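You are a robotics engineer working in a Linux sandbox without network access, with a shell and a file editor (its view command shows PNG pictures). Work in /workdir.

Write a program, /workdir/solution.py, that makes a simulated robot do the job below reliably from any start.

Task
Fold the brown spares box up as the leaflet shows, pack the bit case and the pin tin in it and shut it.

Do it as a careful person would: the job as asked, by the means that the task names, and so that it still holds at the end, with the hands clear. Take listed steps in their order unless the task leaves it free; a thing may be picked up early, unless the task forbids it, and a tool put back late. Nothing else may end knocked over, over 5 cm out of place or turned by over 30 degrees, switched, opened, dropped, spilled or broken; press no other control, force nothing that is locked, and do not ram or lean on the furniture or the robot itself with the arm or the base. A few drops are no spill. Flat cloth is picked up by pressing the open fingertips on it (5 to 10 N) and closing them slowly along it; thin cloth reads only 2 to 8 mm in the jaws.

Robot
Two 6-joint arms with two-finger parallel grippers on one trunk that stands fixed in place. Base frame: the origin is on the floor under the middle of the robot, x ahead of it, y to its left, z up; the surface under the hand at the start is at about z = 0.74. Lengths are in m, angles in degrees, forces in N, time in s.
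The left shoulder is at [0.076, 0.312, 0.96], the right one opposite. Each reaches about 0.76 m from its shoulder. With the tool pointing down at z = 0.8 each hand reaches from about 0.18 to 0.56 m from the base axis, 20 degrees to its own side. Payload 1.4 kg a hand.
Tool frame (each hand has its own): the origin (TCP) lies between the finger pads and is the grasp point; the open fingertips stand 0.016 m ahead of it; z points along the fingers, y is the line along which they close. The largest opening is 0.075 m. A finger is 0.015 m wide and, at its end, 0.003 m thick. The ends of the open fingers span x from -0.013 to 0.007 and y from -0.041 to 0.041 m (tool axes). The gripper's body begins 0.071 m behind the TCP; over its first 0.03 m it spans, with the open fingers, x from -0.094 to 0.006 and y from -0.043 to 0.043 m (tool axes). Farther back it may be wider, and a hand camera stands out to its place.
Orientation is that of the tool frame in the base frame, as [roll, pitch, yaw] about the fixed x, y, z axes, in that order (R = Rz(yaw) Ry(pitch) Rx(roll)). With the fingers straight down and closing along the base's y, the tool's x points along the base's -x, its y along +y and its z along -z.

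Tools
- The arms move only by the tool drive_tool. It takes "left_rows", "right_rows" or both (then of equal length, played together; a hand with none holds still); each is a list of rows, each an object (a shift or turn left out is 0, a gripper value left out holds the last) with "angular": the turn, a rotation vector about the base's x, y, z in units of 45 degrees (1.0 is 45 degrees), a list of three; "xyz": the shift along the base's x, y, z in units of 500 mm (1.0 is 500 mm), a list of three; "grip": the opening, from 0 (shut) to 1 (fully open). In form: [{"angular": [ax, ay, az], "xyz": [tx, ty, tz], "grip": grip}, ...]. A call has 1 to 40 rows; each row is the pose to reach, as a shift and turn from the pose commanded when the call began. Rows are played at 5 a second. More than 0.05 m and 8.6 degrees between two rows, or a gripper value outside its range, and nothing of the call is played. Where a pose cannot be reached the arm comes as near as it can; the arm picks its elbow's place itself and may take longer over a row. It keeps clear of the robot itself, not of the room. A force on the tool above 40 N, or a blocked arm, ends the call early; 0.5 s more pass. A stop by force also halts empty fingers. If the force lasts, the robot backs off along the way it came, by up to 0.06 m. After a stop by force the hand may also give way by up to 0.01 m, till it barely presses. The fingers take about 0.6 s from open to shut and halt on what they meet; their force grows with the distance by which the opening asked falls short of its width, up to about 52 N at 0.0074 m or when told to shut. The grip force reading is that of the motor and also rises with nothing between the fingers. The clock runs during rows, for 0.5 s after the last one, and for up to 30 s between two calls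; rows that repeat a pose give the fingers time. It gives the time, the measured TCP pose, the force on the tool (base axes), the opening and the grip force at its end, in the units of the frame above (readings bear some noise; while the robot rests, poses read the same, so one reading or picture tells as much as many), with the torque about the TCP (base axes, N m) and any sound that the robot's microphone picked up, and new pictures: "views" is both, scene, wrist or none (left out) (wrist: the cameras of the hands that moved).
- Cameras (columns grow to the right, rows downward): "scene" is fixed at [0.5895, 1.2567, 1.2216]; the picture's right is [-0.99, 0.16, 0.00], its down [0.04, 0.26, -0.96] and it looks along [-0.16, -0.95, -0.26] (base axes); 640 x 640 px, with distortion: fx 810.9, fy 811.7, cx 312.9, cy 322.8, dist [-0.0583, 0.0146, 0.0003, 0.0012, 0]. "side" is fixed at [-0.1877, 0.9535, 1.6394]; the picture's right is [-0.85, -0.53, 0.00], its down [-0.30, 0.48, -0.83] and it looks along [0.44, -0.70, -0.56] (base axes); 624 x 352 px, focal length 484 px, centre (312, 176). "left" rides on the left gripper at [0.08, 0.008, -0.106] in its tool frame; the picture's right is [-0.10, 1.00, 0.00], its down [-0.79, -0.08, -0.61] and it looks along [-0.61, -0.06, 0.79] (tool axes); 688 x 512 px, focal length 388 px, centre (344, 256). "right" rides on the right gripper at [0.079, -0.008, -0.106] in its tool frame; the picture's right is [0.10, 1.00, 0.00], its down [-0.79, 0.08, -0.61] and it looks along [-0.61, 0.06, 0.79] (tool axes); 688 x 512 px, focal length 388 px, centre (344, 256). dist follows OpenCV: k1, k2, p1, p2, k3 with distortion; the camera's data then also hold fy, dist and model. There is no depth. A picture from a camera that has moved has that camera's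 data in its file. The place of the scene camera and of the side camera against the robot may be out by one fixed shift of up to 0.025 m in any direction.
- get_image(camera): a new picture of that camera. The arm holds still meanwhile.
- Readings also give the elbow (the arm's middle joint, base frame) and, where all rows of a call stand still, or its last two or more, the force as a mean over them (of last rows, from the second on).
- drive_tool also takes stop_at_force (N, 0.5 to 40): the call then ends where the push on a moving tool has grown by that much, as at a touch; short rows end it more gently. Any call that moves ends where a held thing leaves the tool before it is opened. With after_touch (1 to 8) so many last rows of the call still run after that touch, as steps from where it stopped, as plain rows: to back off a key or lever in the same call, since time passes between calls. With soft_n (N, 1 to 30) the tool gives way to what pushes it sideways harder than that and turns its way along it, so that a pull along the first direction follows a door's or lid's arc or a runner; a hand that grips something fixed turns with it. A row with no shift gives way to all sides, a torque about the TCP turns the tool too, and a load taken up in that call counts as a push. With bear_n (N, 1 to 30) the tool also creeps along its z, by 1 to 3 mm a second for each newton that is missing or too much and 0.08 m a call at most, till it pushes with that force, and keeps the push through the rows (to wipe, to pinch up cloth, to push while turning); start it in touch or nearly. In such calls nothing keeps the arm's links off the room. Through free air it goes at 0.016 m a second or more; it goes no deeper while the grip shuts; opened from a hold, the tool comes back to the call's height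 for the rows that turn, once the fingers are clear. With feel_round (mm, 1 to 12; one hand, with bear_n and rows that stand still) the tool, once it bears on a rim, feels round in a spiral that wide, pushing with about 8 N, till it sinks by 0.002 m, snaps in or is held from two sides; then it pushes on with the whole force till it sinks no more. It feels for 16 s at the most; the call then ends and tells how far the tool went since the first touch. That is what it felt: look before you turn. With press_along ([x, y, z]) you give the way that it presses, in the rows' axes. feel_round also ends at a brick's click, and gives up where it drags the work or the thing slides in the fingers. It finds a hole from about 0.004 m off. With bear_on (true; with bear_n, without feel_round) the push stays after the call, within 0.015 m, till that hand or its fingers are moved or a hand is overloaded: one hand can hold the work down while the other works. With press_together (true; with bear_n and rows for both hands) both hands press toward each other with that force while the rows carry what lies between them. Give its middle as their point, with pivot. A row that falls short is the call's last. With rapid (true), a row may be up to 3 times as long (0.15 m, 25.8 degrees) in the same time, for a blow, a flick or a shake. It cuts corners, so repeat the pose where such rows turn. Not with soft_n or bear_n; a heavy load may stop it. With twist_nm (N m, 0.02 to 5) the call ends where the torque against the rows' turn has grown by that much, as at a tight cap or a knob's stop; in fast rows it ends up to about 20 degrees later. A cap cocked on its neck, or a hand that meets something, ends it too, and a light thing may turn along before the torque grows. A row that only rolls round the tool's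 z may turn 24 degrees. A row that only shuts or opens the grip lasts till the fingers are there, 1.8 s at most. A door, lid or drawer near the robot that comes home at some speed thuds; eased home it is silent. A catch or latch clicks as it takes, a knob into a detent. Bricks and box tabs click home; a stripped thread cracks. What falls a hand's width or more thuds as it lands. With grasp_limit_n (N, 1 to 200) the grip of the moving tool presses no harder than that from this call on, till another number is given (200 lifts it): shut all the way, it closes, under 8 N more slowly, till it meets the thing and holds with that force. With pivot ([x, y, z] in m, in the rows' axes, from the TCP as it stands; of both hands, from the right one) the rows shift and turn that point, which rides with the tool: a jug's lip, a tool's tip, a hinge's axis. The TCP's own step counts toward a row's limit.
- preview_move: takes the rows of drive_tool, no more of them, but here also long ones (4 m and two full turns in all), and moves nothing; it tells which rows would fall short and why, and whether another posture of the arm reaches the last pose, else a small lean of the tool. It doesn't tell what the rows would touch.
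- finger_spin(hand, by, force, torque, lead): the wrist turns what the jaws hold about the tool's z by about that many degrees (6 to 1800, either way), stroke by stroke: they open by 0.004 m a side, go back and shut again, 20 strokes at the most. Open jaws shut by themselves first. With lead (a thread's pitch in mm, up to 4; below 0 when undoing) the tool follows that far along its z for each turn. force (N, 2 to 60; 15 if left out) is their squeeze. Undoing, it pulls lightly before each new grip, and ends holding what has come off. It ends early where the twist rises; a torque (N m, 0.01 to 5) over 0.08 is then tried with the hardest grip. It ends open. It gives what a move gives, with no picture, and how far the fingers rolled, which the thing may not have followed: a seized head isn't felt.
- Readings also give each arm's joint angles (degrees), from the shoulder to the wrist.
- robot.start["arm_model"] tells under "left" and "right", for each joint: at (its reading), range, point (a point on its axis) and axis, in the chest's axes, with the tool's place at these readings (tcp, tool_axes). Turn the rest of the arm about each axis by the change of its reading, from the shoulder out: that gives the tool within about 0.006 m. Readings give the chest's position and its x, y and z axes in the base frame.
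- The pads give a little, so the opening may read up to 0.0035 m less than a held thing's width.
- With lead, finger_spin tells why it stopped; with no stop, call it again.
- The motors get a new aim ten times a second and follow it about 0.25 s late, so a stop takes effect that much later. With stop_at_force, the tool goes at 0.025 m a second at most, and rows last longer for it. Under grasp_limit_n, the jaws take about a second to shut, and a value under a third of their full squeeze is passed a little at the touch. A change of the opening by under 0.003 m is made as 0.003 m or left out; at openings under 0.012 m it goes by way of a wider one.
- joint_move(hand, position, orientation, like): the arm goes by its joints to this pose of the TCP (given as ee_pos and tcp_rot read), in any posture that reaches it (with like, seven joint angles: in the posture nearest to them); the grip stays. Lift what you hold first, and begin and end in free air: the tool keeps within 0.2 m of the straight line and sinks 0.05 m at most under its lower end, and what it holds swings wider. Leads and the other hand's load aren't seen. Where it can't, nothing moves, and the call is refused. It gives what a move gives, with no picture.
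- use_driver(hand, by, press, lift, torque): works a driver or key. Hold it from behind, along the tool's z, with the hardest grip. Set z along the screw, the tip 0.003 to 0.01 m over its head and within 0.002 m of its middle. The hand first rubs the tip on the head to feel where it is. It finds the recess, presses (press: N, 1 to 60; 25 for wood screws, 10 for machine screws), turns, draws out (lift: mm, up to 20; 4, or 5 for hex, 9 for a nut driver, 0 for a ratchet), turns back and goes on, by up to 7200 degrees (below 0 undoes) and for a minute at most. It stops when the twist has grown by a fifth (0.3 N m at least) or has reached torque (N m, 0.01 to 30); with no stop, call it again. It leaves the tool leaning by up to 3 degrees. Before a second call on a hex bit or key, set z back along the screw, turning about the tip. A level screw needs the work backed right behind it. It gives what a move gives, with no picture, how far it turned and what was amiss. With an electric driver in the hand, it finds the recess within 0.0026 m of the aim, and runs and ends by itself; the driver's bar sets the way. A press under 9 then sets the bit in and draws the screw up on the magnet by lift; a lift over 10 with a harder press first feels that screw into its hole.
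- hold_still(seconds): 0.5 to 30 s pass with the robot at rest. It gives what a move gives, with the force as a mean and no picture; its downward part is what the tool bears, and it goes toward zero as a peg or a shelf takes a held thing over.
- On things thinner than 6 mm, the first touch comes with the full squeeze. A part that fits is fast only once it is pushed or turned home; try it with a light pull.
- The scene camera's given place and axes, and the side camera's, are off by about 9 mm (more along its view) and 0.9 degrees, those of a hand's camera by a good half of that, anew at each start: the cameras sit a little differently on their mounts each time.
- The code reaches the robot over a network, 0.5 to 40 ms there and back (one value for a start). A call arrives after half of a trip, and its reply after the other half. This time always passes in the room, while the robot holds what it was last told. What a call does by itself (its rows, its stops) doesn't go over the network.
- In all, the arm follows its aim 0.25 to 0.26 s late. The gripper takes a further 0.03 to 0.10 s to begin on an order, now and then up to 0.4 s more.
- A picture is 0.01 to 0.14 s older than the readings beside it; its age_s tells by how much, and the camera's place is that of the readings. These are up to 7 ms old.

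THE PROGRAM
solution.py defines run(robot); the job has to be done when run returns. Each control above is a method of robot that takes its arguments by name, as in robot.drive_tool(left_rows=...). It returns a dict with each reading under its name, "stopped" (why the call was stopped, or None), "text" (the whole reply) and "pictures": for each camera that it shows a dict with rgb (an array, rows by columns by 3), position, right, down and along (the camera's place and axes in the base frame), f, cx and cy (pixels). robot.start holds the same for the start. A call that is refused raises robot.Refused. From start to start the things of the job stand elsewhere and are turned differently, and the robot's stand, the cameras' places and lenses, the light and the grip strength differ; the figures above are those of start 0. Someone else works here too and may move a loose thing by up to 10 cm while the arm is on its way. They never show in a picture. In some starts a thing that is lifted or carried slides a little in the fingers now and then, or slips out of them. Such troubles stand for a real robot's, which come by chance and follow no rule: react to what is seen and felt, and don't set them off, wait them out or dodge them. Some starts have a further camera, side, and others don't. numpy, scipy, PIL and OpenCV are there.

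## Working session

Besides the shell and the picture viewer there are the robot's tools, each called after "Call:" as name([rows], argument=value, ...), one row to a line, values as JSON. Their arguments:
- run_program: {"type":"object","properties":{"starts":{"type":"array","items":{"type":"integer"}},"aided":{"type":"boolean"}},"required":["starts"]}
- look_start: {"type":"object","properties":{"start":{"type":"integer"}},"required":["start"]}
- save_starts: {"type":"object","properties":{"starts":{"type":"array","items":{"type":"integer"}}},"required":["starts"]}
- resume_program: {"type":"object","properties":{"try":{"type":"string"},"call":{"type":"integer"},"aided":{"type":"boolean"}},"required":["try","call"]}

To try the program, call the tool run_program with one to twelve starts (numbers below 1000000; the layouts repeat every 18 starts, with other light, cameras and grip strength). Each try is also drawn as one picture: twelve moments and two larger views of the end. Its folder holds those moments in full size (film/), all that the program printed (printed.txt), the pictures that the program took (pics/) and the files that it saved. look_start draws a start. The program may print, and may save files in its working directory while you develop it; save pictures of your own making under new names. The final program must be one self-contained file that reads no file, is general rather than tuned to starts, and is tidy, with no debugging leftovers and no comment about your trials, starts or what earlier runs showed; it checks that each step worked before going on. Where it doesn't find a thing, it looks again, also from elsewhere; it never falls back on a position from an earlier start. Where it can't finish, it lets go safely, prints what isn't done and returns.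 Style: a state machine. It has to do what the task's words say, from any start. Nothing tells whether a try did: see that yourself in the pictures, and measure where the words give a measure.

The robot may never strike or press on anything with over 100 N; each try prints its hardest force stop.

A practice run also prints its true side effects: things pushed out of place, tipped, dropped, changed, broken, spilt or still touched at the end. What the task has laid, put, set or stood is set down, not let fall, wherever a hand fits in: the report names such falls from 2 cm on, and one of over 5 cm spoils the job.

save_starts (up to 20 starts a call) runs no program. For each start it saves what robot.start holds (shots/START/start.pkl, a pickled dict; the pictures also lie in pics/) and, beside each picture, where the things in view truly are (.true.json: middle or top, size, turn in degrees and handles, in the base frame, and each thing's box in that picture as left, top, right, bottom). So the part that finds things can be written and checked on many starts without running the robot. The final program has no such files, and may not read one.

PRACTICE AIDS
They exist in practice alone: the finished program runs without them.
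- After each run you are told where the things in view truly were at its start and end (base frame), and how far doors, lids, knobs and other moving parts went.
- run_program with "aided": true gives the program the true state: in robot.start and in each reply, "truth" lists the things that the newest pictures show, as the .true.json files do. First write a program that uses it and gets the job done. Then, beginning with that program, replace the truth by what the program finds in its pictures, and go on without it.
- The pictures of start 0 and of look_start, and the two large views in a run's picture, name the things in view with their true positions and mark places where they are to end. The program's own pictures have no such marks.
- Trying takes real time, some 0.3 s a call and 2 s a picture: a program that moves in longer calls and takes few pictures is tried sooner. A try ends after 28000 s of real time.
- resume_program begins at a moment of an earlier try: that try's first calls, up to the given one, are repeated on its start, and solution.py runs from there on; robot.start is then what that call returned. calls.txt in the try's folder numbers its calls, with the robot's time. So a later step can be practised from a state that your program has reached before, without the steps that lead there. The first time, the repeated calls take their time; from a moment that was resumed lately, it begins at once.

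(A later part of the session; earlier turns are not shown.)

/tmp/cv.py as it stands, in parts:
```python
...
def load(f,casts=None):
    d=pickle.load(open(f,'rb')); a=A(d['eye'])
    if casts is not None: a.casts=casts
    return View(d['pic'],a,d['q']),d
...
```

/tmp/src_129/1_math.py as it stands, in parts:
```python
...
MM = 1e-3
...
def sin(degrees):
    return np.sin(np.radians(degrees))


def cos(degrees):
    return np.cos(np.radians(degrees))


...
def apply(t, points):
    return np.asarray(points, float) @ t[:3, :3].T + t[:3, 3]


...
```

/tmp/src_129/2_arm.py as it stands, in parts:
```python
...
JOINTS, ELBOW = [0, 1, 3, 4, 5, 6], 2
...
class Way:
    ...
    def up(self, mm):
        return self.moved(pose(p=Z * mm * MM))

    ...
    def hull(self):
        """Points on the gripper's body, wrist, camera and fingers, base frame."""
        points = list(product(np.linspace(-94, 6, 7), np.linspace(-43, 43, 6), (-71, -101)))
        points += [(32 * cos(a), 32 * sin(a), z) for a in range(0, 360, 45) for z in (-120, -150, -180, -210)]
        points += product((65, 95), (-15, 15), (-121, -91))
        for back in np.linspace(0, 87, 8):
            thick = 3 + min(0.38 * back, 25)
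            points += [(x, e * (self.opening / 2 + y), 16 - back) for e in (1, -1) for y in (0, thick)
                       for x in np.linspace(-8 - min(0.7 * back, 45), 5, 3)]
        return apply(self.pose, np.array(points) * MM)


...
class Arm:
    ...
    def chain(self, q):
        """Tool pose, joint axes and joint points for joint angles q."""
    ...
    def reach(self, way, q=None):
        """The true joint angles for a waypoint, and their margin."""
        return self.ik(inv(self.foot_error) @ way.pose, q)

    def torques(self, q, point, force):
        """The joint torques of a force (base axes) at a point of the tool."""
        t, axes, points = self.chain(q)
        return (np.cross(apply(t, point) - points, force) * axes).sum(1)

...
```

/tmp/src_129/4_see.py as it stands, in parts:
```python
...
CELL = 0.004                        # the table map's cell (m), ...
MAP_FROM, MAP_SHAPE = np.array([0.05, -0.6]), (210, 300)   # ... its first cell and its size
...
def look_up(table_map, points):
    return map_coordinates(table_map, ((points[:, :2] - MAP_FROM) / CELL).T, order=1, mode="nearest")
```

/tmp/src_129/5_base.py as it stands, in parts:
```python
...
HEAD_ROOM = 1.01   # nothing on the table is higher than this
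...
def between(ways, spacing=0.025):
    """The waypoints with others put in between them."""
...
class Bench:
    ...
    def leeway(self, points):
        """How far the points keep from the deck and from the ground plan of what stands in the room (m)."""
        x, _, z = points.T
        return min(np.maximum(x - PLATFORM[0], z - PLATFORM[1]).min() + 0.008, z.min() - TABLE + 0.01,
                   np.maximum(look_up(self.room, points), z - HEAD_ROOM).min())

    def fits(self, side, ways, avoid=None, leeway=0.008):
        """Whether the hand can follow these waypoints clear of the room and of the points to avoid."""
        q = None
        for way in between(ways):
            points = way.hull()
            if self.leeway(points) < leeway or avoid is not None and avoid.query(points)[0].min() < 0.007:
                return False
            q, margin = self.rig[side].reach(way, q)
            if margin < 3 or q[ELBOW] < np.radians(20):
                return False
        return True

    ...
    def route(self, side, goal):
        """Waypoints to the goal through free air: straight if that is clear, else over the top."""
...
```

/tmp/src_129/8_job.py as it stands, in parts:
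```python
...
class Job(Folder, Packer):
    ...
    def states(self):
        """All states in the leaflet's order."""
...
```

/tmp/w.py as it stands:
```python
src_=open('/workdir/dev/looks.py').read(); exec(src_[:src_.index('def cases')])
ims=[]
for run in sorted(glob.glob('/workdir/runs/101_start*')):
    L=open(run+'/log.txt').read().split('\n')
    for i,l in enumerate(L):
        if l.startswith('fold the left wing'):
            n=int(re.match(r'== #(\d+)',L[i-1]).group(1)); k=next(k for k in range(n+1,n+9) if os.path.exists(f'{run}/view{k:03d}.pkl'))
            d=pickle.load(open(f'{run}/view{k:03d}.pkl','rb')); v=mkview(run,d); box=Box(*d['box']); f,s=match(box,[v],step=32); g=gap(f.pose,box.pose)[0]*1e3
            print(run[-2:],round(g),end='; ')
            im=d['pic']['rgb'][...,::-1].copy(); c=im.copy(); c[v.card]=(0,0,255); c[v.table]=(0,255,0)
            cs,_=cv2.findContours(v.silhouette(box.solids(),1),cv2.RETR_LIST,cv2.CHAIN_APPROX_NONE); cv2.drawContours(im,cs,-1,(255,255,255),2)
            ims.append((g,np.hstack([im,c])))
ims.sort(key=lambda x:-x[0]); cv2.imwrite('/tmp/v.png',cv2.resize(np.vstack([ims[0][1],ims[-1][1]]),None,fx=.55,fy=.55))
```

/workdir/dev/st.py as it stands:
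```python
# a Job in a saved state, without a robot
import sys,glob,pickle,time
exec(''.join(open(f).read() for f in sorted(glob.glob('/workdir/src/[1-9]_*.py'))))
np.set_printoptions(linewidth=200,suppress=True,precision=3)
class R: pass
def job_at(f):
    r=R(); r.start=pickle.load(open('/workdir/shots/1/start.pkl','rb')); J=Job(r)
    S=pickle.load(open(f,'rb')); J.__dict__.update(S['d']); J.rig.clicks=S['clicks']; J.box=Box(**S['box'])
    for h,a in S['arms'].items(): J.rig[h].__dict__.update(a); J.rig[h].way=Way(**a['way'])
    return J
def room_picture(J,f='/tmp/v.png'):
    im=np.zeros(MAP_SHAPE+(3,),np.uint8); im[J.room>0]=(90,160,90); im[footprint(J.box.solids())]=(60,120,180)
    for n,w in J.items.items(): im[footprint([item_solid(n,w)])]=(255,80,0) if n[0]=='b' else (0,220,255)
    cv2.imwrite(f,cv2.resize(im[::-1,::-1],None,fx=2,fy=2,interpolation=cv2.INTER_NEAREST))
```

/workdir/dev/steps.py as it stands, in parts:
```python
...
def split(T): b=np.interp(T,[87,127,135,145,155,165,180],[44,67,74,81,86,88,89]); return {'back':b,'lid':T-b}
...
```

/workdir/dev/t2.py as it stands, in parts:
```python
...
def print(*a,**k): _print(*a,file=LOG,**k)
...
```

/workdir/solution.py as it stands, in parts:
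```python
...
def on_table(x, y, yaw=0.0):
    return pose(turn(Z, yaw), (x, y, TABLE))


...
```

View /tmp/v.png

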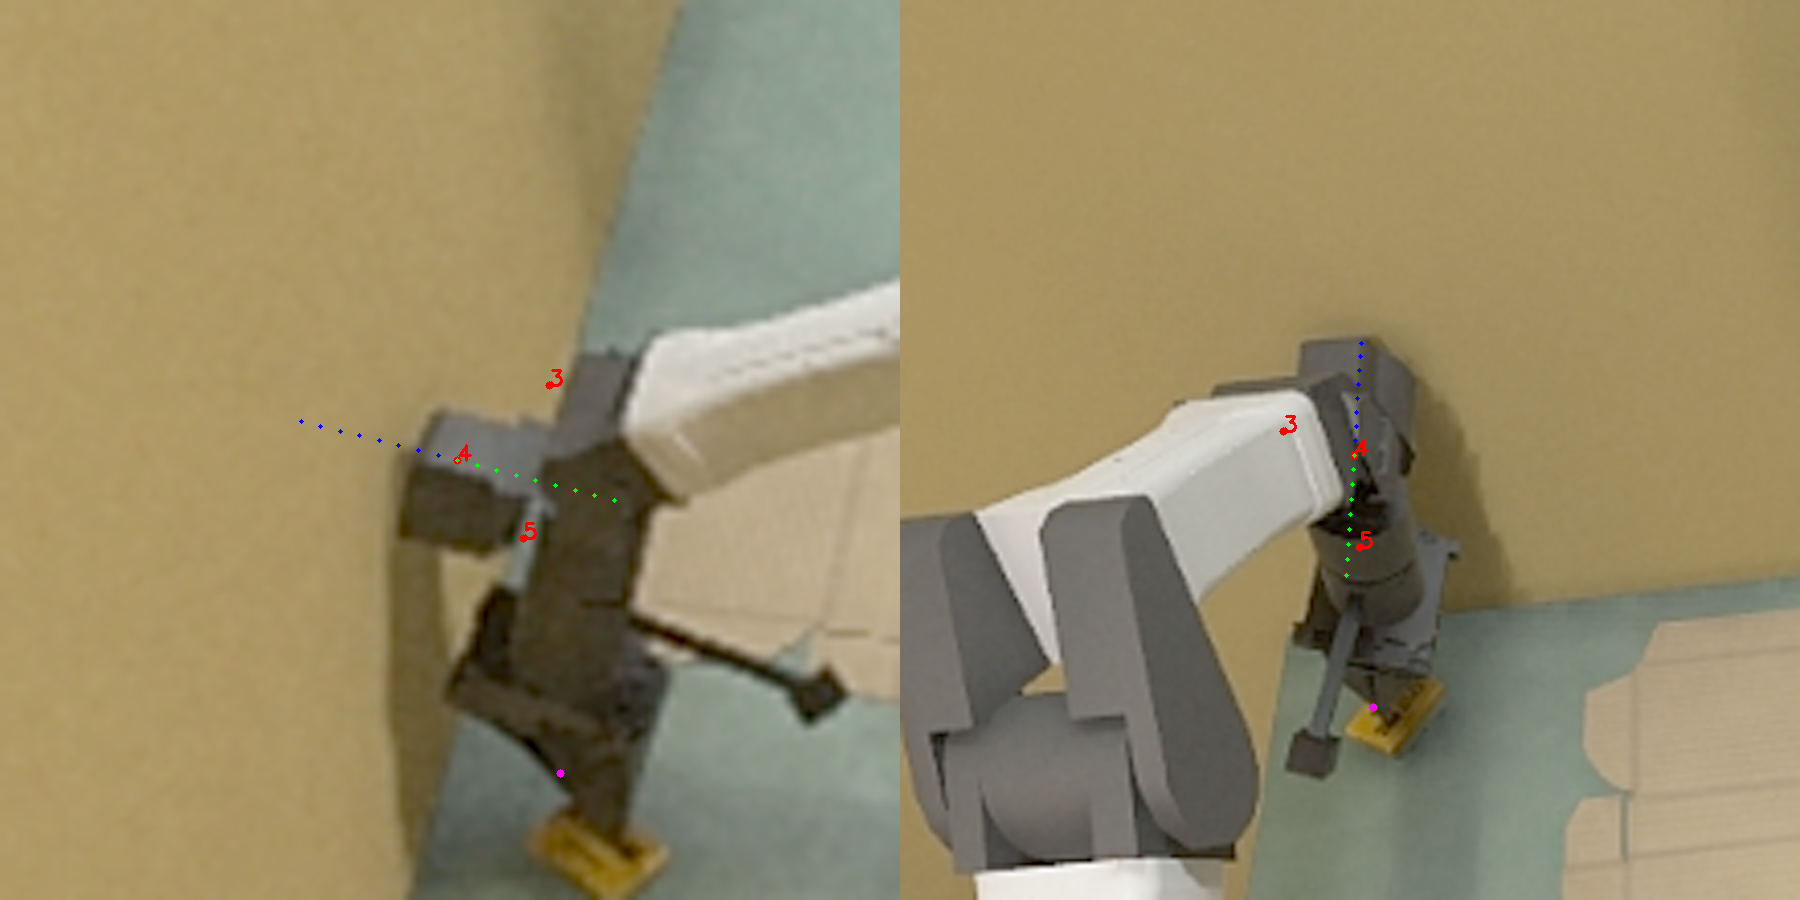

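```bash
cd /workdir; for f in dev/plans.py dev/dry2.py dev/w.py dev/t2.py; do echo "== $f"; cat $f; done; ls -la --time-style=full-iso dev | sort -k6,7 | tail -12; nproc; ls runs/128_start207
```

```text
== dev/plans.py
# does the planner get displaced items into the box?
exec(open('/workdir/dev/st.py').read())
from multiprocessing import Pool
EAS=pickle.load(open('/workdir/dev/easels.pkl','rb'))
def states(run):
    L=open(run+'/log.txt').read().split('\n'); o=[]
    for a,b in zip(L,L[1:]):
        if a.startswith('== #') and not a.startswith('== #0'): o.append((int(a.split()[1][1:]),b))
    return o
runs={}
for r in sorted(glob.glob('/workdir/runs/11[24]_*')):
    if glob.glob(r+'/state*') and any(n.startswith('pack') for _,n in states(r)): runs[int(r.split('start')[1])%18]=r
def chain(J,name,first=None):
    o=[]
    for i in range(5):
        try: side,ways,skill=first() if first and not i else J.plan_packing(name)
        except Trouble: return o+['FAIL']
        if isinstance(skill,partial): return o+['pack']
        if skill==J.tow: J.items[name]=pose(p=apply(ways[2].pose,TIP)-apply(ways[1].pose,TIP))@J.items[name]; o.append('tow')
        else: J.items[name]=ways[-1].pose@inv(ways[1].pose)@J.items[name]; o.append('carry')
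        J.items[name][2,3]=TABLE
    return o+['LOOP']
def one(k):
    r=runs[k]; st=states(r); J0=job_at(f'{r}/state{st[0][0]}.pkl'); n=[s for s,x in st if x.startswith('pack')][0]
    J=job_at(f'{r}/state{n}.pkl'); base=dict(J.items); rng=np.random.default_rng(k); out=[]; c=Counter(); tm=0
    for name in ITEMS:
        for i in range(int(sys.argv[1])):
            src=(J0.items if i%3 and name[0]=="b" or k==11 else base)[name]; a=rng.uniform(0,360); d=rng.uniform(.06,.1)
            w=on_table(src[0,3]+d*cos(a),src[1,3]+d*sin(a),yaw_of(src)+rng.uniform(-20,20))
            fp=footprint([item_solid(name,w)]); others=footprint(J.box.solids()+[item_solid(m,base[m]) for m in base if m!=name])
            if J.room[fp].min()<0.005 or distance_to(others)[fp].min()<0.01 or w[0,3]<0.2: continue
            J.items=dict(base); J.items[name]=w; t=time.time(); res=chain(J,name); tm=max(tm,time.time()-t); c[' '.join(res)]+=1
            if res[-1]!='pack': out.append(f'{name[0]}({w[0,3]:.3f},{w[1,3]:.3f},{yaw_of(w):.0f}) {"/".join(res)} room{J.room[fp].min()*1e3:.0f} box{distance_to(others)[fp].min()*1e3:.0f}')
    return f'{k} {dict(c)} t{tm:.0f}\n'+''.join('    '+x+'\n' for x in out)
if __name__=='__main__':
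    with Pool(2) as p:
        for l in p.imap(one,[int(a) for a in sys.argv[2:]] or sorted(runs)): print(l,end='',flush=True)
== dev/dry2.py
# kinematic dry run of the whole machine on a saved start
import sys,glob,json,pickle,time
exec(''.join(open(f).read() for f in sorted(glob.glob('/workdir/src/[1-9]_*.py'))))
np.set_printoptions(linewidth=200,suppress=True,precision=1)
def truth(s):
    T={}
    for f in glob.glob(f'/workdir/shots/{s}/pics/*.true.json'):
        for t in json.load(open(f))['things']: T[t['name']]=t
    return T
import os
if 'TP' in os.environ: TRAY_PLACE=on_table(*eval(os.environ['TP']))
if 'LP' in os.environ: LID_PLACE=on_table(*eval(os.environ['LP']))
class R: pass
def dry(s,verbose=True,shift=None):
    r=R(); r.start=pickle.load(open(f'/workdir/shots/{s}/start.pkl','rb')); J=Job(r); T=truth(s)
    b=T['brown spares box']; J.box=Box(on_table(*b['centre'][:2],b['yaw']+90)); J.calibrated=True
    for n in ITEMS: J.items[n]=on_table(*T[n]['centre'][:2],T[n]['yaw']) if n in T else on_table(.45,.4)
    e=pickle.load(open('/workdir/dev/easels.pkl','rb')).get(s%18,(.6,-.55,-90)); e=dict(centre=e[:2],yaw=e[2]); E=on_table(*e['centre'][:2],e['yaw']+90)
    x,y=MAP_FROM[:,None,None]+np.indices(MAP_SHAPE)*CELL
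    J.room=distance_to(footprint([apply(E,np.array(list(product((-.1,.3),(-.21,.21),(0,)))))])|(x>max(.65,max(w[0,3] for w in J.items.values())+.06)))
    easel=cKDTree(apply(E,np.array([(-.1+.58*z+d,y,z) for z in np.arange(0,.27,.01) for y in np.arange(-.21,.211,.01) for d in (0,.03,.06)])))
    for h in SIDES: J.rig[h].way=parked(h); J.rig[h].aim=J.rig[h].ik(parked(h).pose)[0]
    st={}; zone=[]; clock=[0]
    def low(k,v):
        if v<st.get(k,(9e9,))[0]: st[k]=(v,st['n'])
    def play(paths,speed=.1,spin=35,hold=.2,**k):
        st['n']=st.get('n',0)+1; rows=J.rig.rows(paths,speed,spin); n=len(next(iter(rows.values()))); clock[0]+=n/5+hold+.5
        for i in range(n):
            for h in paths:
                A=J.rig[h]; w=rows[h][i]; q,m=A.reach(w,A.aim); A.way=w; A.aim=q if m>-60 else A.aim; low(h[0]+'m',m)
            if i%2 and i<n-1: continue
            P={h:J.rig[h].way.hull() for h in SIDES}
            low('gap',cKDTree(P['left']).query(P['right'])[0].min()*1e3)
            for h in paths:
                A=J.rig[h]; jp=A.chain(A.aim)[2]; low('fore',easel.query(np.vstack([np.linspace(jp[i],jp[i+1],10) for i in (2,3,4)]))[0].min()*1e3-38)
                p=P[h]; low('easel',easel.query(p)[0].min()*1e3); lo=p[p[:,2]<PLATFORM[1]]
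                if len(lo): low('deck',(lo[:,0].min()-PLATFORM[0])*1e3)
                low('z',(p[:124,2].min()-TABLE)*1e3); low('wall',(0.65-p[:,0].max())*1e3)
                if st.get('fold'): zone.append(apply(inv(J.box.pose),p[p[:,2]<TABLE+.026]))
                if st.get('travel'): low('air',st['travel'].query(p)[0].min()*1e3)
        J.rig.clicks+=k.get('grasp_limit_n')==24
    J.play=J.rig.play=play
    def travel(ways):
        rt={h:J.route(h,w) for h,w in ways.items()}; st['vias']=st.get('vias',0)+sum(len(x)-2 for x in rt.values())
        play({h:x[:1] for h,x in rt.items()},.2,hold=-.5); st['n']-=1; st['travel']=J.obstacles(); play({h:x[1:] for h,x in rt.items()},.2); st['travel']=None
    J.travel=J.approach=travel
    def look(exp=None,sides=SIDES):
        J.box=J.box.bent(exp or {}); travel({h:next(J.lookouts(h)) for h in sides})
    J.reached=lambda h:np.array([-63. if J.rig[h].way.opening==0 or h=='right' else 0,0,0]); J.look=look; J.sight=lambda *a:0
    J.grip=lambda h,*a:play({h:[J.rig[h].way.opened(0)]},hold=.6)
    def carry(name,h,ways,into_box=False):
        play({h:ways[:2]+[w.opened(45) for w in ways[2:]]+[ways[-1].up(70)]}); J.items[name]=ways[-1].pose@inv(ways[1].pose)@J.items[name]; J.items[name][2,3]=TABLE; st['did']='carry %s %s %.0f'%(h,J.items[name][:2,3]*1000,yaw_of(J.items[name]))
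    def tow(name,h,ways):
        play({h:ways}); J.items[name]=ways[2].pose@inv(ways[1].pose)@J.items[name]; st['did']='tow %s %s'%(h,J.items[name][:2,3]*1000)
    J.carry,J.tow=carry,tow
    for h in SIDES: J.rig[h].opening=69
    tries=Counter()
    while state:=next((x for x in J.states() if not x.done),None):
        tries[state.name]+=1; st.clear(); t0=time.time(); st['fold']=not state.name.startswith(('move','pack','put','shut'))
        if tries[state.name]>4: print('STUCK',state.name); break
        try: state.action(); look(state.angles)
        except Trouble as t: print(s,state.name,'TROUBLE',t); break
        if shift is not None and state.name.startswith('put'): J.box=J.box.at(J.box.pose@shift)
        bad=min(st.get('lm',(99,))[0],st.get('rm',(99,))[0])<1 or st['gap'][0]<15 or st['easel'][0]<15 or st['fore'][0]<10 or st.get('deck',(9,))[0]<0 or st.get('air',(9,))[0]<6
        if verbose or bad or 'did' in st: print(s,'!!'*int(bad),state.name[:24],st.get('did',''),' '.join('%s=%.0f#%d'%(k,*v) for k,v in sorted(st.items()) if isinstance(v,tuple) and v[0]<{'lm':12,'rm':12}.get(k,30)),'vias',st['vias'],'t%.0f cpu%.1f'%(clock[0],time.time()-t0))
    return np.vstack(zone+[np.zeros((1,3))])*1e3
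if __name__=='__main__':
    for s in sys.argv[2:]:
        z=dry(int(s),sys.argv[1]=='v')
        if sys.argv[1]=='v': print(cv2.approxPolyDP(cv2.convexHull(z[:,:2].astype('f4')),6,True)[:,0].round().tolist())
== dev/w.py

# ======== dev wrapper
import pickle, os, time
np.set_printoptions(linewidth=200,suppress=True,precision=1)
class Spy:
    NAMES={'front':'front wall','top':'wall top','inner':'inner wall','back':'back wall','flap':'lid flap','left wing':'left lid wing','right wing':'right lid wing'}
    def __init__(s,robot): s.r=robot; s.n=0; s.truth={}; s.start=robot.start; s.Refused=robot.Refused; s.t=0; s.off=None; s.seen={}; s.tr(robot.start)
    def tr(s,o):
        s.t=o.get('t',s.t)
        for t in o.get('truth') or []: s.truth[t['name'].replace('brown spares box','B')]=t
    def __getattr__(s,k):
        f=getattr(s.r,k)
        def g(**a):
            o=f(**a); s.n+=1; s.tr(o); s.last=o
            if k=='drive_tool':
                extra=[l for l in o['text'].split('\n') if not l.startswith(('t:','left_','right_','chest','head p','left joints allow','right joints allow','stops so far','stopped in'))]
                if extra or o['stopped']: print(f'  #{s.n} >>',o['stopped'],extra)
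            return o
        return g
    def ang(s,n): return s.truth.get('B '+s.NAMES.get(n,n),{}).get('now',0)
    def pose(s,n='B'):
        b=s.truth[n]; T=on_table(*b['centre'][:2],b['yaw']+90*(n=='B'))
        return T if s.off is None else s.off@T
    def changes(s):
        o=' '.join(''.join(w[0] for w in k[2:].split())+'=%.0f'%t['now'] for k,t in sorted(s.truth.items()) if 'now' in t and abs(t['now']-s.seen.get(k,0))>=1.5)
        s.seen.update({k:t['now'] for k,t in s.truth.items() if 'now' in t and abs(t['now']-s.seen.get(k,0))>=1.5}); return o
    def boxerr(s,B):
        if 'B' not in s.truth: return ''
        d=inv(B)@s.pose(); return 'box[%.0f %.0f %.0f]'%(*(d[:2,3]*1000),yaw_of(d))+(' t%s'%s.truth['B']['tilt'] if s.truth['B']['tilt'] else '')
def short(n): return ''.join(w[0] for w in n.split()) if ' ' in n else n
def spy_on(job,spy):
    rig=job.rig; play0=Rig.play; keep=[]
    def play(paths,*a,**k):
        try: return play0(rig,paths,*a,**k)
        finally:
            if job.box is not None and job.calibrated:
                o=[]
                for h in paths:
                    A=rig[h]; T=inv(job.box.pose)@A.tool
                    if T[2,3]<.17 and (VERBOSE or A.way.push.any()): o.append(f"{h[0]} {apply(T,A.way.point)*1000} F{np.round(job.box.pose[:3,:3].T@spy.last[h+'_force']).astype(int)} w{A.opening:.1f}/{spy.last[h+'_gripper_force']:.0f}")
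                c=spy.changes()
                if o or c: print(f'  #{spy.n}',*o,c,spy.boxerr(job.box.pose))
    job.play=rig.play=play
    def view(side):
        v=Rig.view(rig,side); p=spy.last['pictures'][side]
        pickle.dump(dict(pic={k:p[k] for k in('rgb','f','cx','cy')},eye=v.eye,q=v.q,side=side,truth=spy.truth,off=spy.off,box=job.box and (job.box.pose,job.box.angles)),open(f'view{spy.n:03d}.pkl','wb')); return v
    rig.view=view
    def look(expected=None,*a,**k):
        spy.looks=spy.__dict__.get("looks",0)+1
        r=type(job).look(job,expected,*a,**k); b=job.box
        print(f'  #{spy.n} t={spy.t:.0f} saw {b.pose[:2,3]*1000} {yaw_of(b.pose):.1f}',spy.boxerr(b.pose),' '.join(f'{short(n)}={b[n]:.0f}/{spy.ang(n):.0f}' for n in expected or ()),spy.changes()); return r
    job.look=look
def save(job,spy):
    d={k:v for k,v in job.__dict__.items() if k not in('rig','play','look','box','states','attempt')}
    arms={h:{**a.__dict__,'way':a.way.__dict__} for h,a in job.rig.arms.items()}
    pickle.dump(dict(d=d,arms=arms,box=job.box and job.box.__dict__,clicks=job.rig.clicks,spy={k:getattr(spy,k) for k in('n','truth','off','seen')}),open(f'state{spy.n}.pkl','wb'))
def load(job,spy,f):
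    S=pickle.load(open(f,'rb')); job.__dict__.update(S['d']); job.rig.clicks=S.get('clicks',0); job.box=Box(**S['box']); spy.__dict__.update(S['spy'])
    for h,a in S['arms'].items(): a['mount_error']=a['mount_error'] if a['mount_error'].ndim==2 else twist(a['mount_error']); job.rig[h].__dict__.update(a); job.rig[h].way=Way(**a['way']); job.rig[h].adrift=False
== dev/t2.py
_print=print; LOG=open('log.txt','w',buffering=1)
def print(*a,**k): _print(*a,file=LOG,**k)
class Stop(Exception): pass
_refine=refine
def refine(*a,**k):
    r=_refine(*a,**k)
    if 'free' not in k: print('   refine',r[1],round(r[2],2))
    return r
_rf=robust_fit
def robust_fit(res,sp):
    x=_rf(res,sp); f=res(x); print('cal rms %.2f mean %.2f'%(f.std(),np.abs(f).mean()),len(f)//6,f[:len(f)%6],x[:2]*1e3,*[v for a in x[3:].reshape(2,18) for v in (a[:3]*1e3,np.degrees(a[6:12]),a[12:15]*1e3)]); return x
def run(robot):
    spy=Spy(robot)
    if RESUME: spy.start=pickle.load(open('/workdir/shots/1/start.pkl','rb'))
    job=Job(spy); spy_on(job,spy); t0=time.time()
    if RESUME: load(job,spy,RESUME)
    def states():
        if job.calibrated and spy.off is None and 'B' in spy.truth: spy.off=job.box.pose@inv(spy.pose()); print('off',(job.box.pose-inv(spy.off)@job.box.pose)[:2,3]*1000,round(yaw_of(spy.off),1))
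        if job.calibrated and SCENE and spy.__dict__.get('shot')!=spy.n:
            a=spy.truth.get('box leaflet'); spy.get_image(camera='scene'); spy.shot=spy.n; b=spy.truth.get('box leaflet')
            if a and b and a['centre']!=b['centre']: print('  trouble: LEAFLET',a['centre'],b['centre'])
        if job.calibrated: save(job,spy)
        for st in Job.states(job):
            if not st.done and spy.__dict__.get('shown')!=spy.n:
                spy.shown=spy.n
                print(f'== #{spy.n} t={spy.t:.0f} real={time.time()-t0:.0f}',*[f'{short(n)} {w[:2,3]*1000}'+(f' err{(inv(spy.pose(n))@w)[:2,3]*1000} {(yaw_of(inv(spy.pose(n))@w)+90)%180-90:.0f}' if n in spy.truth else '') for n,w in job.items.items()])
                if STOP and re.search(STOP,st.name): raise Stop()
                again=spy.__dict__.get('prev')==st.name and not st.name.startswith(('put','move','pack')); spy.prev=st.name
                spy.troubles=spy.__dict__.get('troubles',0)+again
                if spy.troubles>=MAXT: raise Stop()
            yield st
    job.states=states
    def attempt(action,*a):
        ok=Job.attempt(job,action,*a); spy.troubles=getattr(spy,'troubles',0)+(not ok) if 'troubles' in spy.__dict__ else int(not ok)
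        if spy.troubles>=MAXT: raise Stop()
        return ok
    job.attempt=attempt
    try: job.run()
    except Stop: pass
    _print('calls',spy.n,'real',round(time.time()-t0),'troubles',spy.__dict__.get('troubles'),open('log.txt').read().split('\n')[-2][:200])
-rw-r--r-- 1 agent agent   543 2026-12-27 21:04:03.670681877 +0000 easels.pkl
-rw-r--r-- 1 agent agent  5143 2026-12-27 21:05:36.732228830 +0000 dry2.py
-rw-r--r-- 1 agent agent  2031 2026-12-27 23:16:38.913477786 +0000 marg.py
-rw-r--r-- 1 agent agent   884 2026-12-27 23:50:12.167982791 +0000 st.py
-rw-r--r-- 1 agent agent  2379 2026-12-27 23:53:44.872391385 +0000 plans.py
-rw-r--r-- 1 agent agent   257 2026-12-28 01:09:23.884183210 +0000 sw.py
-rw-r--r-- 1 agent agent  1419 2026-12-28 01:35:49.876250105 +0000 q.py
-rw-r--r-- 1 agent agent   205 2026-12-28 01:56:35.259944683 +0000 r.py
drwxr-xr-x 8 agent agent  4096 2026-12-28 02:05:06.452324194 +0000 ..
-rw-r--r-- 1 agent agent  2430 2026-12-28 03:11:46.896431374 +0000 t2.py
drwxr-xr-x 3 agent agent  4096 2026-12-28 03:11:46.896431374 +0000 .
-rw-r--r-- 1 agent agent    75 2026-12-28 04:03:11.220307943 +0000 cfg.py
2
calls.txt
film
film.png
log.txt
pics
printed.txt
solution.py
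state105.pkl
state53.pkl
state67.pkl
state79.pkl
state88.pkl
view002.pkl
view003.pkl
view005.pkl
view006.pkl
view009.pkl
view011.pkl
view013.pkl
view015.pkl
view017.pkl
view019.pkl
view021.pkl
view023.pkl
view025.pkl
view028.pkl
view030.pkl
view032.pkl
view034.pkl
view036.pkl
view038.pkl
view040.pkl
view042.pkl
view044.pkl
view046.pkl
view047.pkl
view049.pkl
view050.pkl
view052.pkl
view053.pkl
view056.pkl
view064.pkl
view066.pkl
view067.pkl
view069.pkl
view078.pkl
view079.pkl
view081.pkl
view087.pkl
view088.pkl
view091.pkl
view098.pkl
view104.pkl
view105.pkl
```

```bash
cd /workdir && python3 - <<'E'
import re
p='src/2_arm.py'; s=open(p).read()
s=s.replace('''        points += [(32 * cos(a), 32 * sin(a), z) for a in range(0, 360, 45) for z in (-120, -150, -180, -210)]
''','''        points += [(x + 32 * cos(a), 32 * sin(a), z)
                   for x, a, z in product((0, -44), range(0, 360, 45), (-120, -150, -180, -210))]
''')
s=s.replace('''    def torques(self, q, point, force):''','''    def housing(self, q):
        """Points on the motor that stands out from the wrist at the true joint angles q, base frame."""
        _, axes, points = self.chain(q)
        grid = np.array(list(product((0, 29, 58), (-29, 0, 29), (-29, 29)))) * MM
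        return apply(self.foot_error, points[4] + grid @ (axes[4], axes[3], np.cross(axes[4], axes[3])))

    def torques(self, q, point, force):''')
open(p,'w').write(s)
p='src/5_base.py'; s=open(p).read()
s=s.replace('''        q = None
        for way in between(ways):''','''        arm, q = self.rig[side], None
        for way in between(ways):''')
s=s.replace('''            q, margin = self.rig[side].reach(way, q)
            if margin < 3 or q[ELBOW] < np.radians(20):''','''            q, margin = arm.reach(way, q)
            if margin < 3 or q[ELBOW] < np.radians(20) or self.leeway(arm.housing(q)) < leeway:''')
open(p,'w').write(s)
E
diff -r src /tmp/src_129; cat dev/st.py; ls -d runs/1[12]*/ | while read r; do n=$(ls $r | grep -c '^state'); [ $n -gt 15 ] && echo -n "$(basename $r):$n "; done
```

```text
diff -r src/2_arm.py /tmp/src_129/2_arm.py
45,46c45
<         points += [(x + 32 * cos(a), 32 * sin(a), z)
<                    for x, a, z in product((0, -44), range(0, 360, 45), (-120, -150, -180, -210))]
---
>         points += [(32 * cos(a), 32 * sin(a), z) for a in range(0, 360, 45) for z in (-120, -150, -180, -210)]
136,141d134
< 
<     def housing(self, q):
<         """Points on the motor that stands out from the wrist at the true joint angles q, base frame."""
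<         _, axes, points = self.chain(q)
<         grid = np.array(list(product((0, 29, 58), (-29, 0, 29), (-29, 29)))) * MM
<         return apply(self.foot_error, points[4] + grid @ (axes[4], axes[3], np.cross(axes[4], axes[3])))
diff -r src/5_base.py /tmp/src_129/5_base.py
79c79
<         arm, q = self.rig[side], None
---
>         q = None
84,85c84,85
<             q, margin = arm.reach(way, q)
<             if margin < 3 or q[ELBOW] < np.radians(20) or self.leeway(arm.housing(q)) < leeway:
---
>             q, margin = self.rig[side].reach(way, q)
>             if margin < 3 or q[ELBOW] < np.radians(20):
# a Job in a saved state, without a robot
import sys,glob,pickle,time
exec(''.join(open(f).read() for f in sorted(glob.glob('/workdir/src/[1-9]_*.py'))))
np.set_printoptions(linewidth=200,suppress=True,precision=3)
class R: pass
def job_at(f):
    r=R(); r.start=pickle.load(open('/workdir/shots/1/start.pkl','rb')); J=Job(r)
    S=pickle.load(open(f,'rb')); J.__dict__.update(S['d']); J.rig.clicks=S['clicks']; J.box=Box(**S['box'])
    for h,a in S['arms'].items(): J.rig[h].__dict__.update(a); J.rig[h].way=Way(**a['way'])
    return J
def room_picture(J,f='/tmp/v.png'):
    im=np.zeros(MAP_SHAPE+(3,),np.uint8); im[J.room>0]=(90,160,90); im[footprint(J.box.solids())]=(60,120,180)
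    for n,w in J.items.items(): im[footprint([item_solid(n,w)])]=(255,80,0) if n[0]=='b' else (0,220,255)
    cv2.imwrite(f,cv2.resize(im[::-1,::-1],None,fx=2,fy=2,interpolation=cv2.INTER_NEAREST))
112_start119:20 112_start121:21 112_start122:22 112_start123:23 112_start124:24 112_start125:27 112_start126:23 112_start127:23 112_start128:21 112_start129:21 112_start133:22 114_start130:28 114_start131:21 114_start132:22 114_start134:23 114_start135:29 114_start136:22 114_start137:25 114_start138:21 114_start139:23 114_start151:24 114_start156:23 114_start169:24 118_start118:25 118_start126:23 118_start129:21 118_start136:23 118_start139:22 118_start142:31 118_start143:23 118_start156:22 125_start155:28 125_start165:22 125_start166:23 125_start167:21 125_start168:22 125_start170:23 125_start173:30 125_start191:25 126_start155:19 126_start173:18 127_start192:23 127_start193:23 127_start194:23 127_start195:26 127_start196:24 127_start197:23 127_start198:24 127_start199:23 127_start200:23 127_start201:22 127_start202:24 127_start209:26 
```

```bash
cd /workdir && cat > dev/hous.py <<'E'
# kinematic replay of saved states: clearance of the wrist housing, and which plans the new hull changes
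exec(open('/workdir/dev/st.py').read())
from multiprocessing import Pool
runs={}
for r in sorted(glob.glob('/workdir/runs/11[248]_*')+glob.glob('/workdir/runs/12[57]_*')):
    if len(glob.glob(r+'/state*'))>19: runs[int(r.split('start')[1])%18]=r
def one(k):
    r=runs[k]; out=[]; t0=time.time()
    for f in sorted(glob.glob(r+'/state*'),key=lambda f:int(f.split('state')[1][:-4])):
        J=job_at(f); J.felt=J.felt or J.box['left side']>3
        for a in J.rig.arms.values(): a.adrift=False
        st=next((x for x in J.states() if not x.done),None)
        if st is None: continue
        m=dict(h=9,x=0,diff=0)
        def play(paths,speed=.1,spin=35,hold=.2,**k):
            for h,p in paths.items():
                A=J.rig[h]
                for w in between([A.way]+list(p),0.04):
                    q,mm=A.reach(w,A.aim); A.way=w
                    if mm>-60:
                        A.aim=q; P=A.housing(q); m['h']=min(m['h'],np.maximum(look_up(J.room,P),P[:,2]-HEAD_ROOM).min()); m['x']=max(m['x'],P[:,0].max())
            J.rig.clicks+=k.get('grasp_limit_n')==24
        J.play=J.rig.play=play
        J.travel=J.approach=lambda ways:play({h:J.route(h,w) for h,w in ways.items()})
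        J.reached=lambda h:np.array([-63. if J.rig[h].way.opening==0 or h=='right' else 0,0,2]) if not st.name.startswith('roll') else np.array([0,0,0.])
        J.look=lambda *a:0; J.sight=lambda *a:0; J.grip=lambda *a:0; J.fit_arms=lambda *a:0
        J.haul=lambda tr,n:play(tr)
        J.carry=lambda name,h,ways,into_box=False:play({h:ways+[ways[-1].up(70)]})
        def fits(side,ways,avoid=None,leeway=0.008):
            new=Job.fits(J,side,ways,avoid,leeway)
            if not new:
                q=None; old=True
                for way in between(ways):
                    P=np.delete(way.hull(),range(84+32,84+64),0)
                    q,mg=J.rig[side].reach(way,q)
                    if J.leeway(P)<leeway or avoid is not None and avoid.query(P)[0].min()<0.007 or mg<3 or q[ELBOW]<np.radians(20): old=False; break
                m['diff']+=old
            return new
        J.fits=fits; err=''
        try: st.action()
        except Trouble as t: err='TROUBLE '+str(t)
        if err or m['diff'] or m['h']<0.03: out.append(f"   {f.split('/')[-1]} {st.name} h={m['h']*1e3:.0f} x={m['x']:.3f} diff={m['diff']} {err}")
    x=MAP_FROM[0]+np.arange(MAP_SHAPE[0])*CELL; j=round((0.09-MAP_FROM[1])/CELL); wall=x[J.room[:,j]>0].max()
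    return f'{k} {r[14:]} wall {wall:.3f} t{time.time()-t0:.0f}\n'+''.join(o+'\n' for o in out)
if __name__=='__main__':
    with Pool(2) as p:
        for l in p.imap(one,[int(a) for a in sys.argv[1:]] or sorted(runs)): print(l,end='',flush=True)
E
export OMP_NUM_THREADS=1 OPENBLAS_NUM_THREADS=1; time timeout 500 python3 dev/hous.py
```

```text
0 127_start198 wall 0.706 t4
   state245.pkl fold the back up h=11 x=0.590 diff=0 
1 127_start199 wall 0.678 t3
   state241.pkl fold the back up h=8 x=0.589 diff=0 
2 127_start200 wall 0.666 t3
   state244.pkl fold the back up h=13 x=0.589 diff=0 
3 127_start201 wall 0.674 t2
4 127_start202 wall 0.766 t3
5 125_start167 wall 0.666 t2
6 125_start168 wall 0.714 t4
   state309.pkl pack the bit case h=123 x=0.585 diff=1 
7 114_start169 wall 0.666 t4
   state135.pkl fold the right side up h=-29 x=0.500 diff=0 
   state165.pkl fold the right ears in h=-6 x=0.553 diff=0 
   state184.pkl fold the front up h=27 x=0.521 diff=0 
   state274.pkl fold the left wing in h=20 x=0.577 diff=0 
   state300.pkl fold the right wing in h=-14 x=0.570 diff=0 
   state335.pkl pack the bit case h=28 x=0.437 diff=0 
8 125_start170 wall 0.670 t3
   state67.pkl move the pin tin out of the way h=37 x=0.452 diff=9 
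   state184.pkl fold the front up h=18 x=0.517 diff=0 
   state245.pkl fold the back up h=-43 x=0.589 diff=0 
   state279.pkl fold the left wing in h=28 x=0.585 diff=0 
   state362.pkl pack the pin tin h=36 x=0.456 diff=1 
   state379.pkl shut the lid h=22 x=0.587 diff=0 
9 114_start135 wall 0.770 t3
   state313.pkl fold the back up h=8 x=0.589 diff=0 
   state421.pkl pack the pin tin h=30 x=0.450 diff=0 
10 118_start136 wall 0.654 t2
   state234.pkl fold the back up h=13 x=0.589 diff=0 
11 127_start209 wall 0.862 t4
   state88.pkl move the pin tin out of the way h=24 x=0.685 diff=0 
12 127_start192 wall 0.666 t3
   state127.pkl fold the right side up h=22 x=0.498 diff=0 
   state321.pkl pack the bit case h=57 x=0.474 diff=1 
13 127_start193 wall 0.690 t2
14 127_start194 wall 0.662 t3
15 127_start195 wall 0.662 t6
   state170.pkl fold the right side up h=11 x=0.499 diff=0 
   state364.pkl pack the bit case h=70 x=0.588 diff=1 
16 127_start196 wall 0.718 t4
17 127_start197 wall 0.886 t2
real	0m30.264s
user	0m57.423s
sys	0m0.534s
```

```bash
cd /workdir && grep -c "leant" runs/*/log.txt | grep -v ":0" | tail -20; echo; grep -h "leant" runs/1[012]*/log.txt | cut -c1-200 | tail; echo; grep -h ">>" runs/12[4-8]*/log.txt | sed 's/#[0-9]*//; s/[0-9.]\+/N/g' | cut -c1-150 | sort | uniq -c | sort -rn | head -20; export OMP_NUM_THREADS=1 OPENBLAS_NUM_THREADS=1; sed -i 's#11\[24\]_\*#1[12][2457]_*#' dev/plans.py; (time timeout 280 python3 dev/plans.py 6) 2>&1 | tee /tmp/plans_new.txt
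```

```text
runs/098_start48/log.txt:1
runs/101_start79/log.txt:1
runs/105_start102/log.txt:1
runs/107_start115/log.txt:3
runs/107_start79/log.txt:4

  #143 >> None ['the right forearm leant on something, up to 9 N']
  #143 >> None ['the right forearm leant on something, up to 7 N']
  #117 >> None ['the right forearm leant on something, up to 8 N']
  #118 >> None ['the right forearm leant on something, up to 5 N']
  #151 >> None ['the right wrist leant on something, up to 12 N']
  #129 >> None ['the right forearm leant on something, up to 4 N']
  #162 >> stopped in row 12 (right hand): the arm was blocked; the commanded pose is now the measured one ['the right wrist leant on something, up to 12 N']
  #177 >> stopped in row 12 (right hand): the arm was blocked; the commanded pose is now the measured one ['the right wrist leant on something, up to 11 N']
  #192 >> None ['the right wrist leant on something, up to 10 N']

     20    >> None ['heard: click, click']
      8    >> None ["left hand out of reach, approached as far as the arm can: row N (row N: the arm would meet the robot's body; short by N m and N degrees)"
      6    >> None ["right hand out of reach, approached as far as the arm can: row N (row N: the arm would meet the robot's body; short by N m and N degrees)
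      3    >> stopped in row N (left hand): the held thing left the tool; the commanded pose is now the measured one []
      2    >> stopped in row N (right hand): the force on the tool passed its limit at N N (the readings are from after the stop); the commanded pose is now t
      1    >> stopped in row N (left hand): the force on the tool passed its limit at N N (the readings are from after the stop); the commanded pose is now th
      1    >> None ['right hand out of reach, approached as far as the arm can: row N (row N: the arm would meet the other arm; short by N m and N degrees)']
      1    >> None ["left hand out of reach, approached as far as the arm can: row N (row N: the arm can't take that pose from this posture; short by N m and 
0 {'tow pack': 3, 'pack': 4} t1
1 {'pack': 6, 'tow pack': 2} t1
2 {'pack': 8, 'tow pack': 2} t1
3 {'pack': 9, 'tow pack': 3} t1
4 {'pack': 5, 'carry pack': 3, 'tow pack': 3} t1
5 {'pack': 7, 'carry pack': 1, 'tow pack': 3} t1
6 {'pack': 6, 'tow pack': 4} t1
7 {'tow pack': 4, 'pack': 5} t1
8 {'pack': 5, 'tow pack': 4, 'carry pack': 1} t2
9 {'pack': 9, 'tow pack': 1} t1
10 {'pack': 5, 'tow pack': 5} t1
11 {'carry pack': 5, 'tow pack': 5} t5
12 {'pack': 10, 'tow pack': 1} t1
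13 {'pack': 8, 'tow pack': 4} t1
14 {'tow pack': 2, 'pack': 6} t1
15 {'tow pack': 4, 'pack': 4, 'carry pack': 1} t1
16 {'tow pack': 4, 'carry pack': 1, 'pack': 4} t1
17 {'pack': 6, 'carry pack': 2, 'tow pack': 3} t1

real	0m27.651s
user	0m52.215s
sys	0m0.109s
```

```bash
cd /workdir && for r in 107_start115 107_start79 105_start102 098_start48 101_start79; do echo $r; awk '/^== #/{getline; s=$0} /leant/{print "   " s " : " $0}' runs/$r/log.txt | cut -c1-160; done; grep -n "TRAY_PLACE =\|ROLL_PLACE =\|LID_PLACE =" runs/107_start115/solution.py runs/112_start133/solution.py | cut -c1-110; ls -d runs/1[012]*_start* | python3 -c "
import sys,os
for l in sys.stdin:
    l=l.strip()
    if int(l.split('start')[1])%18 in (7,12,15) and os.path.exists(l+'/log.txt'): print(l[5:],int(l.split('start')[1])%18,len(open(l+'/log.txt').read().split('== #')),end=' | ')
"
python3 - <<'E'
s=open('/workdir/dev/hous.py').read()
s=s.replace("r=runs[k]; out=[]; t0=time.time()","""r=runs[k]; out=[]; t0=time.time()
    e=pickle.load(open('/workdir/dev/easels.pkl','rb')).get(k,(.6,-.55,-90)); E=on_table(*e[:2],e[2]+90)
    easel=cKDTree(apply(E,np.array([(-.1+.58*z+d,y,z) for z in np.arange(0,.27,.005) for y in np.arange(-.21,.211,.005) for d in (0,.03,.06)])))""")
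s=s.replace("m=dict(h=9,x=0,diff=0)","m=dict(h=9,x=0,diff=0,e=9,b=9)")
s=s.replace("m['x']=max(m['x'],P[:,0].max())","m['x']=max(m['x'],P[:,0].max()); m['e']=min(m['e'],easel.query(P)[0].min()); m['b']=min(m['b'],easel.query(w.hull())[0].min())")
s=s.replace("if err or m['diff'] or m['h']<0.03:","if err or min(m['e'],m['b'])<0.035:").replace("diff={m['diff']}","easel={m['e']*1e3:.0f} body={m['b']*1e3:.0f}")
open('/workdir/dev/hous2.py','w').write(s)
E
export OMP_NUM_THREADS=1 OPENBLAS_NUM_THREADS=1; echo; timeout 500 python3 dev/hous2.py
```

```text
107_start115
   fold the right side up :   #117 >> None ['the right forearm leant on something, up to 8 N']
   fold the right side up :   #118 >> None ['the right forearm leant on something, up to 5 N']
   fold the right ears in :   #151 >> None ['the right wrist leant on something, up to 12 N']
107_start79
   fold the right side up :   #129 >> None ['the right forearm leant on something, up to 4 N']
   fold the right ears in :   #162 >> stopped in row 12 (right hand): the arm was blocked; the commanded pose is now the measured one ['the right wrist leant on
   fold the right ears in :   #177 >> stopped in row 12 (right hand): the arm was blocked; the commanded pose is now the measured one ['the right wrist leant on
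   fold the right ears in :   #192 >> None ['the right wrist leant on something, up to 10 N']
105_start102
   fold the right ears in :   #143 >> None ['the right forearm leant on something, up to 7 N']
098_start48
   fold the right ears in :   #143 >> None ['the right forearm leant on something, up to 6 N']
101_start79
   fold the right ears in :   #143 >> None ['the right forearm leant on something, up to 9 N']
runs/107_start115/solution.py:1027:TRAY_PLACE = on_table(0.384, 0.087)       # where the box stands while its 
runs/107_start115/solution.py:1028:ROLL_PLACE = on_table(0.395, 0.083)       # ... while the front is rolled o
runs/107_start115/solution.py:1029:LID_PLACE = on_table(0.34, 0.105, 7)      # ... and from then on
runs/112_start133/solution.py:1027:TRAY_PLACE = on_table(0.384, 0.087)       # where the box stands while its 
runs/112_start133/solution.py:1028:ROLL_PLACE = on_table(0.395, 0.083)       # ... while the front is rolled o
runs/112_start133/solution.py:1029:LID_PLACE = on_table(0.34, 0.105, 7)      # ... and from then on
101_start79 7 22 | 103_start84 12 23 | 103_start87 15 26 | 105_start102 12 24 | 105_start105 15 26 | 107_start102 12 22 | 107_start115 7 22 | 107_start79 7 25 | 108_start102 12 15 | 108_start79 7 15 | 109_start102 12 25 | 109_start79 7 24 | 110_start79 7 4 | 111_start79 7 4 | 112_start123 15 23 | 112_start133 7 24 | 114_start138 12 21 | 114_start151 7 24 | 114_start156 12 23 | 114_start169 7 24 | 118_start156 12 22 | 127_start192 12 23 | 127_start195 15 26 | 128_start205 7 6 | 
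0 127_start198 wall 0.706 t5
   state334.pkl pack the bit case h=80 x=0.630 easel=108 body=9 
1 127_start199 wall 0.678 t4
   state330.pkl pack the bit case h=49 x=0.497 easel=62 body=6 
2 127_start200 wall 0.666 t4
3 127_start201 wall 0.674 t4
4 127_start202 wall 0.766 t5
   state53.pkl move the bit case out of the way h=42 x=0.615 easel=57 body=20 
5 125_start167 wall 0.666 t3
6 125_start168 wall 0.714 t6
   state309.pkl pack the bit case h=123 x=0.585 easel=137 body=28 
7 114_start169 wall 0.666 t5
   state53.pkl put the box in place h=49 x=0.487 easel=90 body=34 
   state135.pkl fold the right side up h=-29 x=0.500 easel=40 body=1 
   state165.pkl fold the right ears in h=-6 x=0.553 easel=20 body=11 
   state300.pkl fold the right wing in h=-14 x=0.570 easel=87 body=22 
8 125_start170 wall 0.670 t5
   state342.pkl pack the bit case h=69 x=0.437 easel=75 body=31 
9 114_start135 wall 0.770 t5
10 118_start136 wall 0.654 t5
   state326.pkl pack the bit case h=60 x=0.489 easel=74 body=21 
   state339.pkl pack the bit case h=58 x=0.489 easel=73 body=20 
11 127_start209 wall 0.862 t6
12 127_start192 wall 0.666 t5
   state127.pkl fold the right side up h=22 x=0.498 easel=22 body=22 
   state266.pkl fold the left wing in h=74 x=0.592 easel=55 body=25 
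   state285.pkl fold the right wing in h=43 x=0.586 easel=53 body=19 
   state321.pkl pack the bit case h=57 x=0.474 easel=47 body=2 
13 127_start193 wall 0.690 t4
14 127_start194 wall 0.662 t5
   state319.pkl pack the bit case h=65 x=0.492 easel=66 body=12 
15 127_start195 wall 0.662 t9
   state53.pkl move the bit case out of the way h=60 x=0.574 easel=64 body=12 
   state70.pkl move the bit case out of the way h=69 x=0.581 easel=65 body=16 
   state170.pkl fold the right side up h=11 x=0.499 easel=55 body=29 
   state364.pkl pack the bit case h=70 x=0.588 easel=66 body=19 
16 127_start196 wall 0.718 t5
   state332.pkl pack the bit case h=105 x=0.617 easel=113 body=16 
17 127_start197 wall 0.886 t4
   state337.pkl pack the bit case h=45 x=0.605 easel=56 body=9 
```

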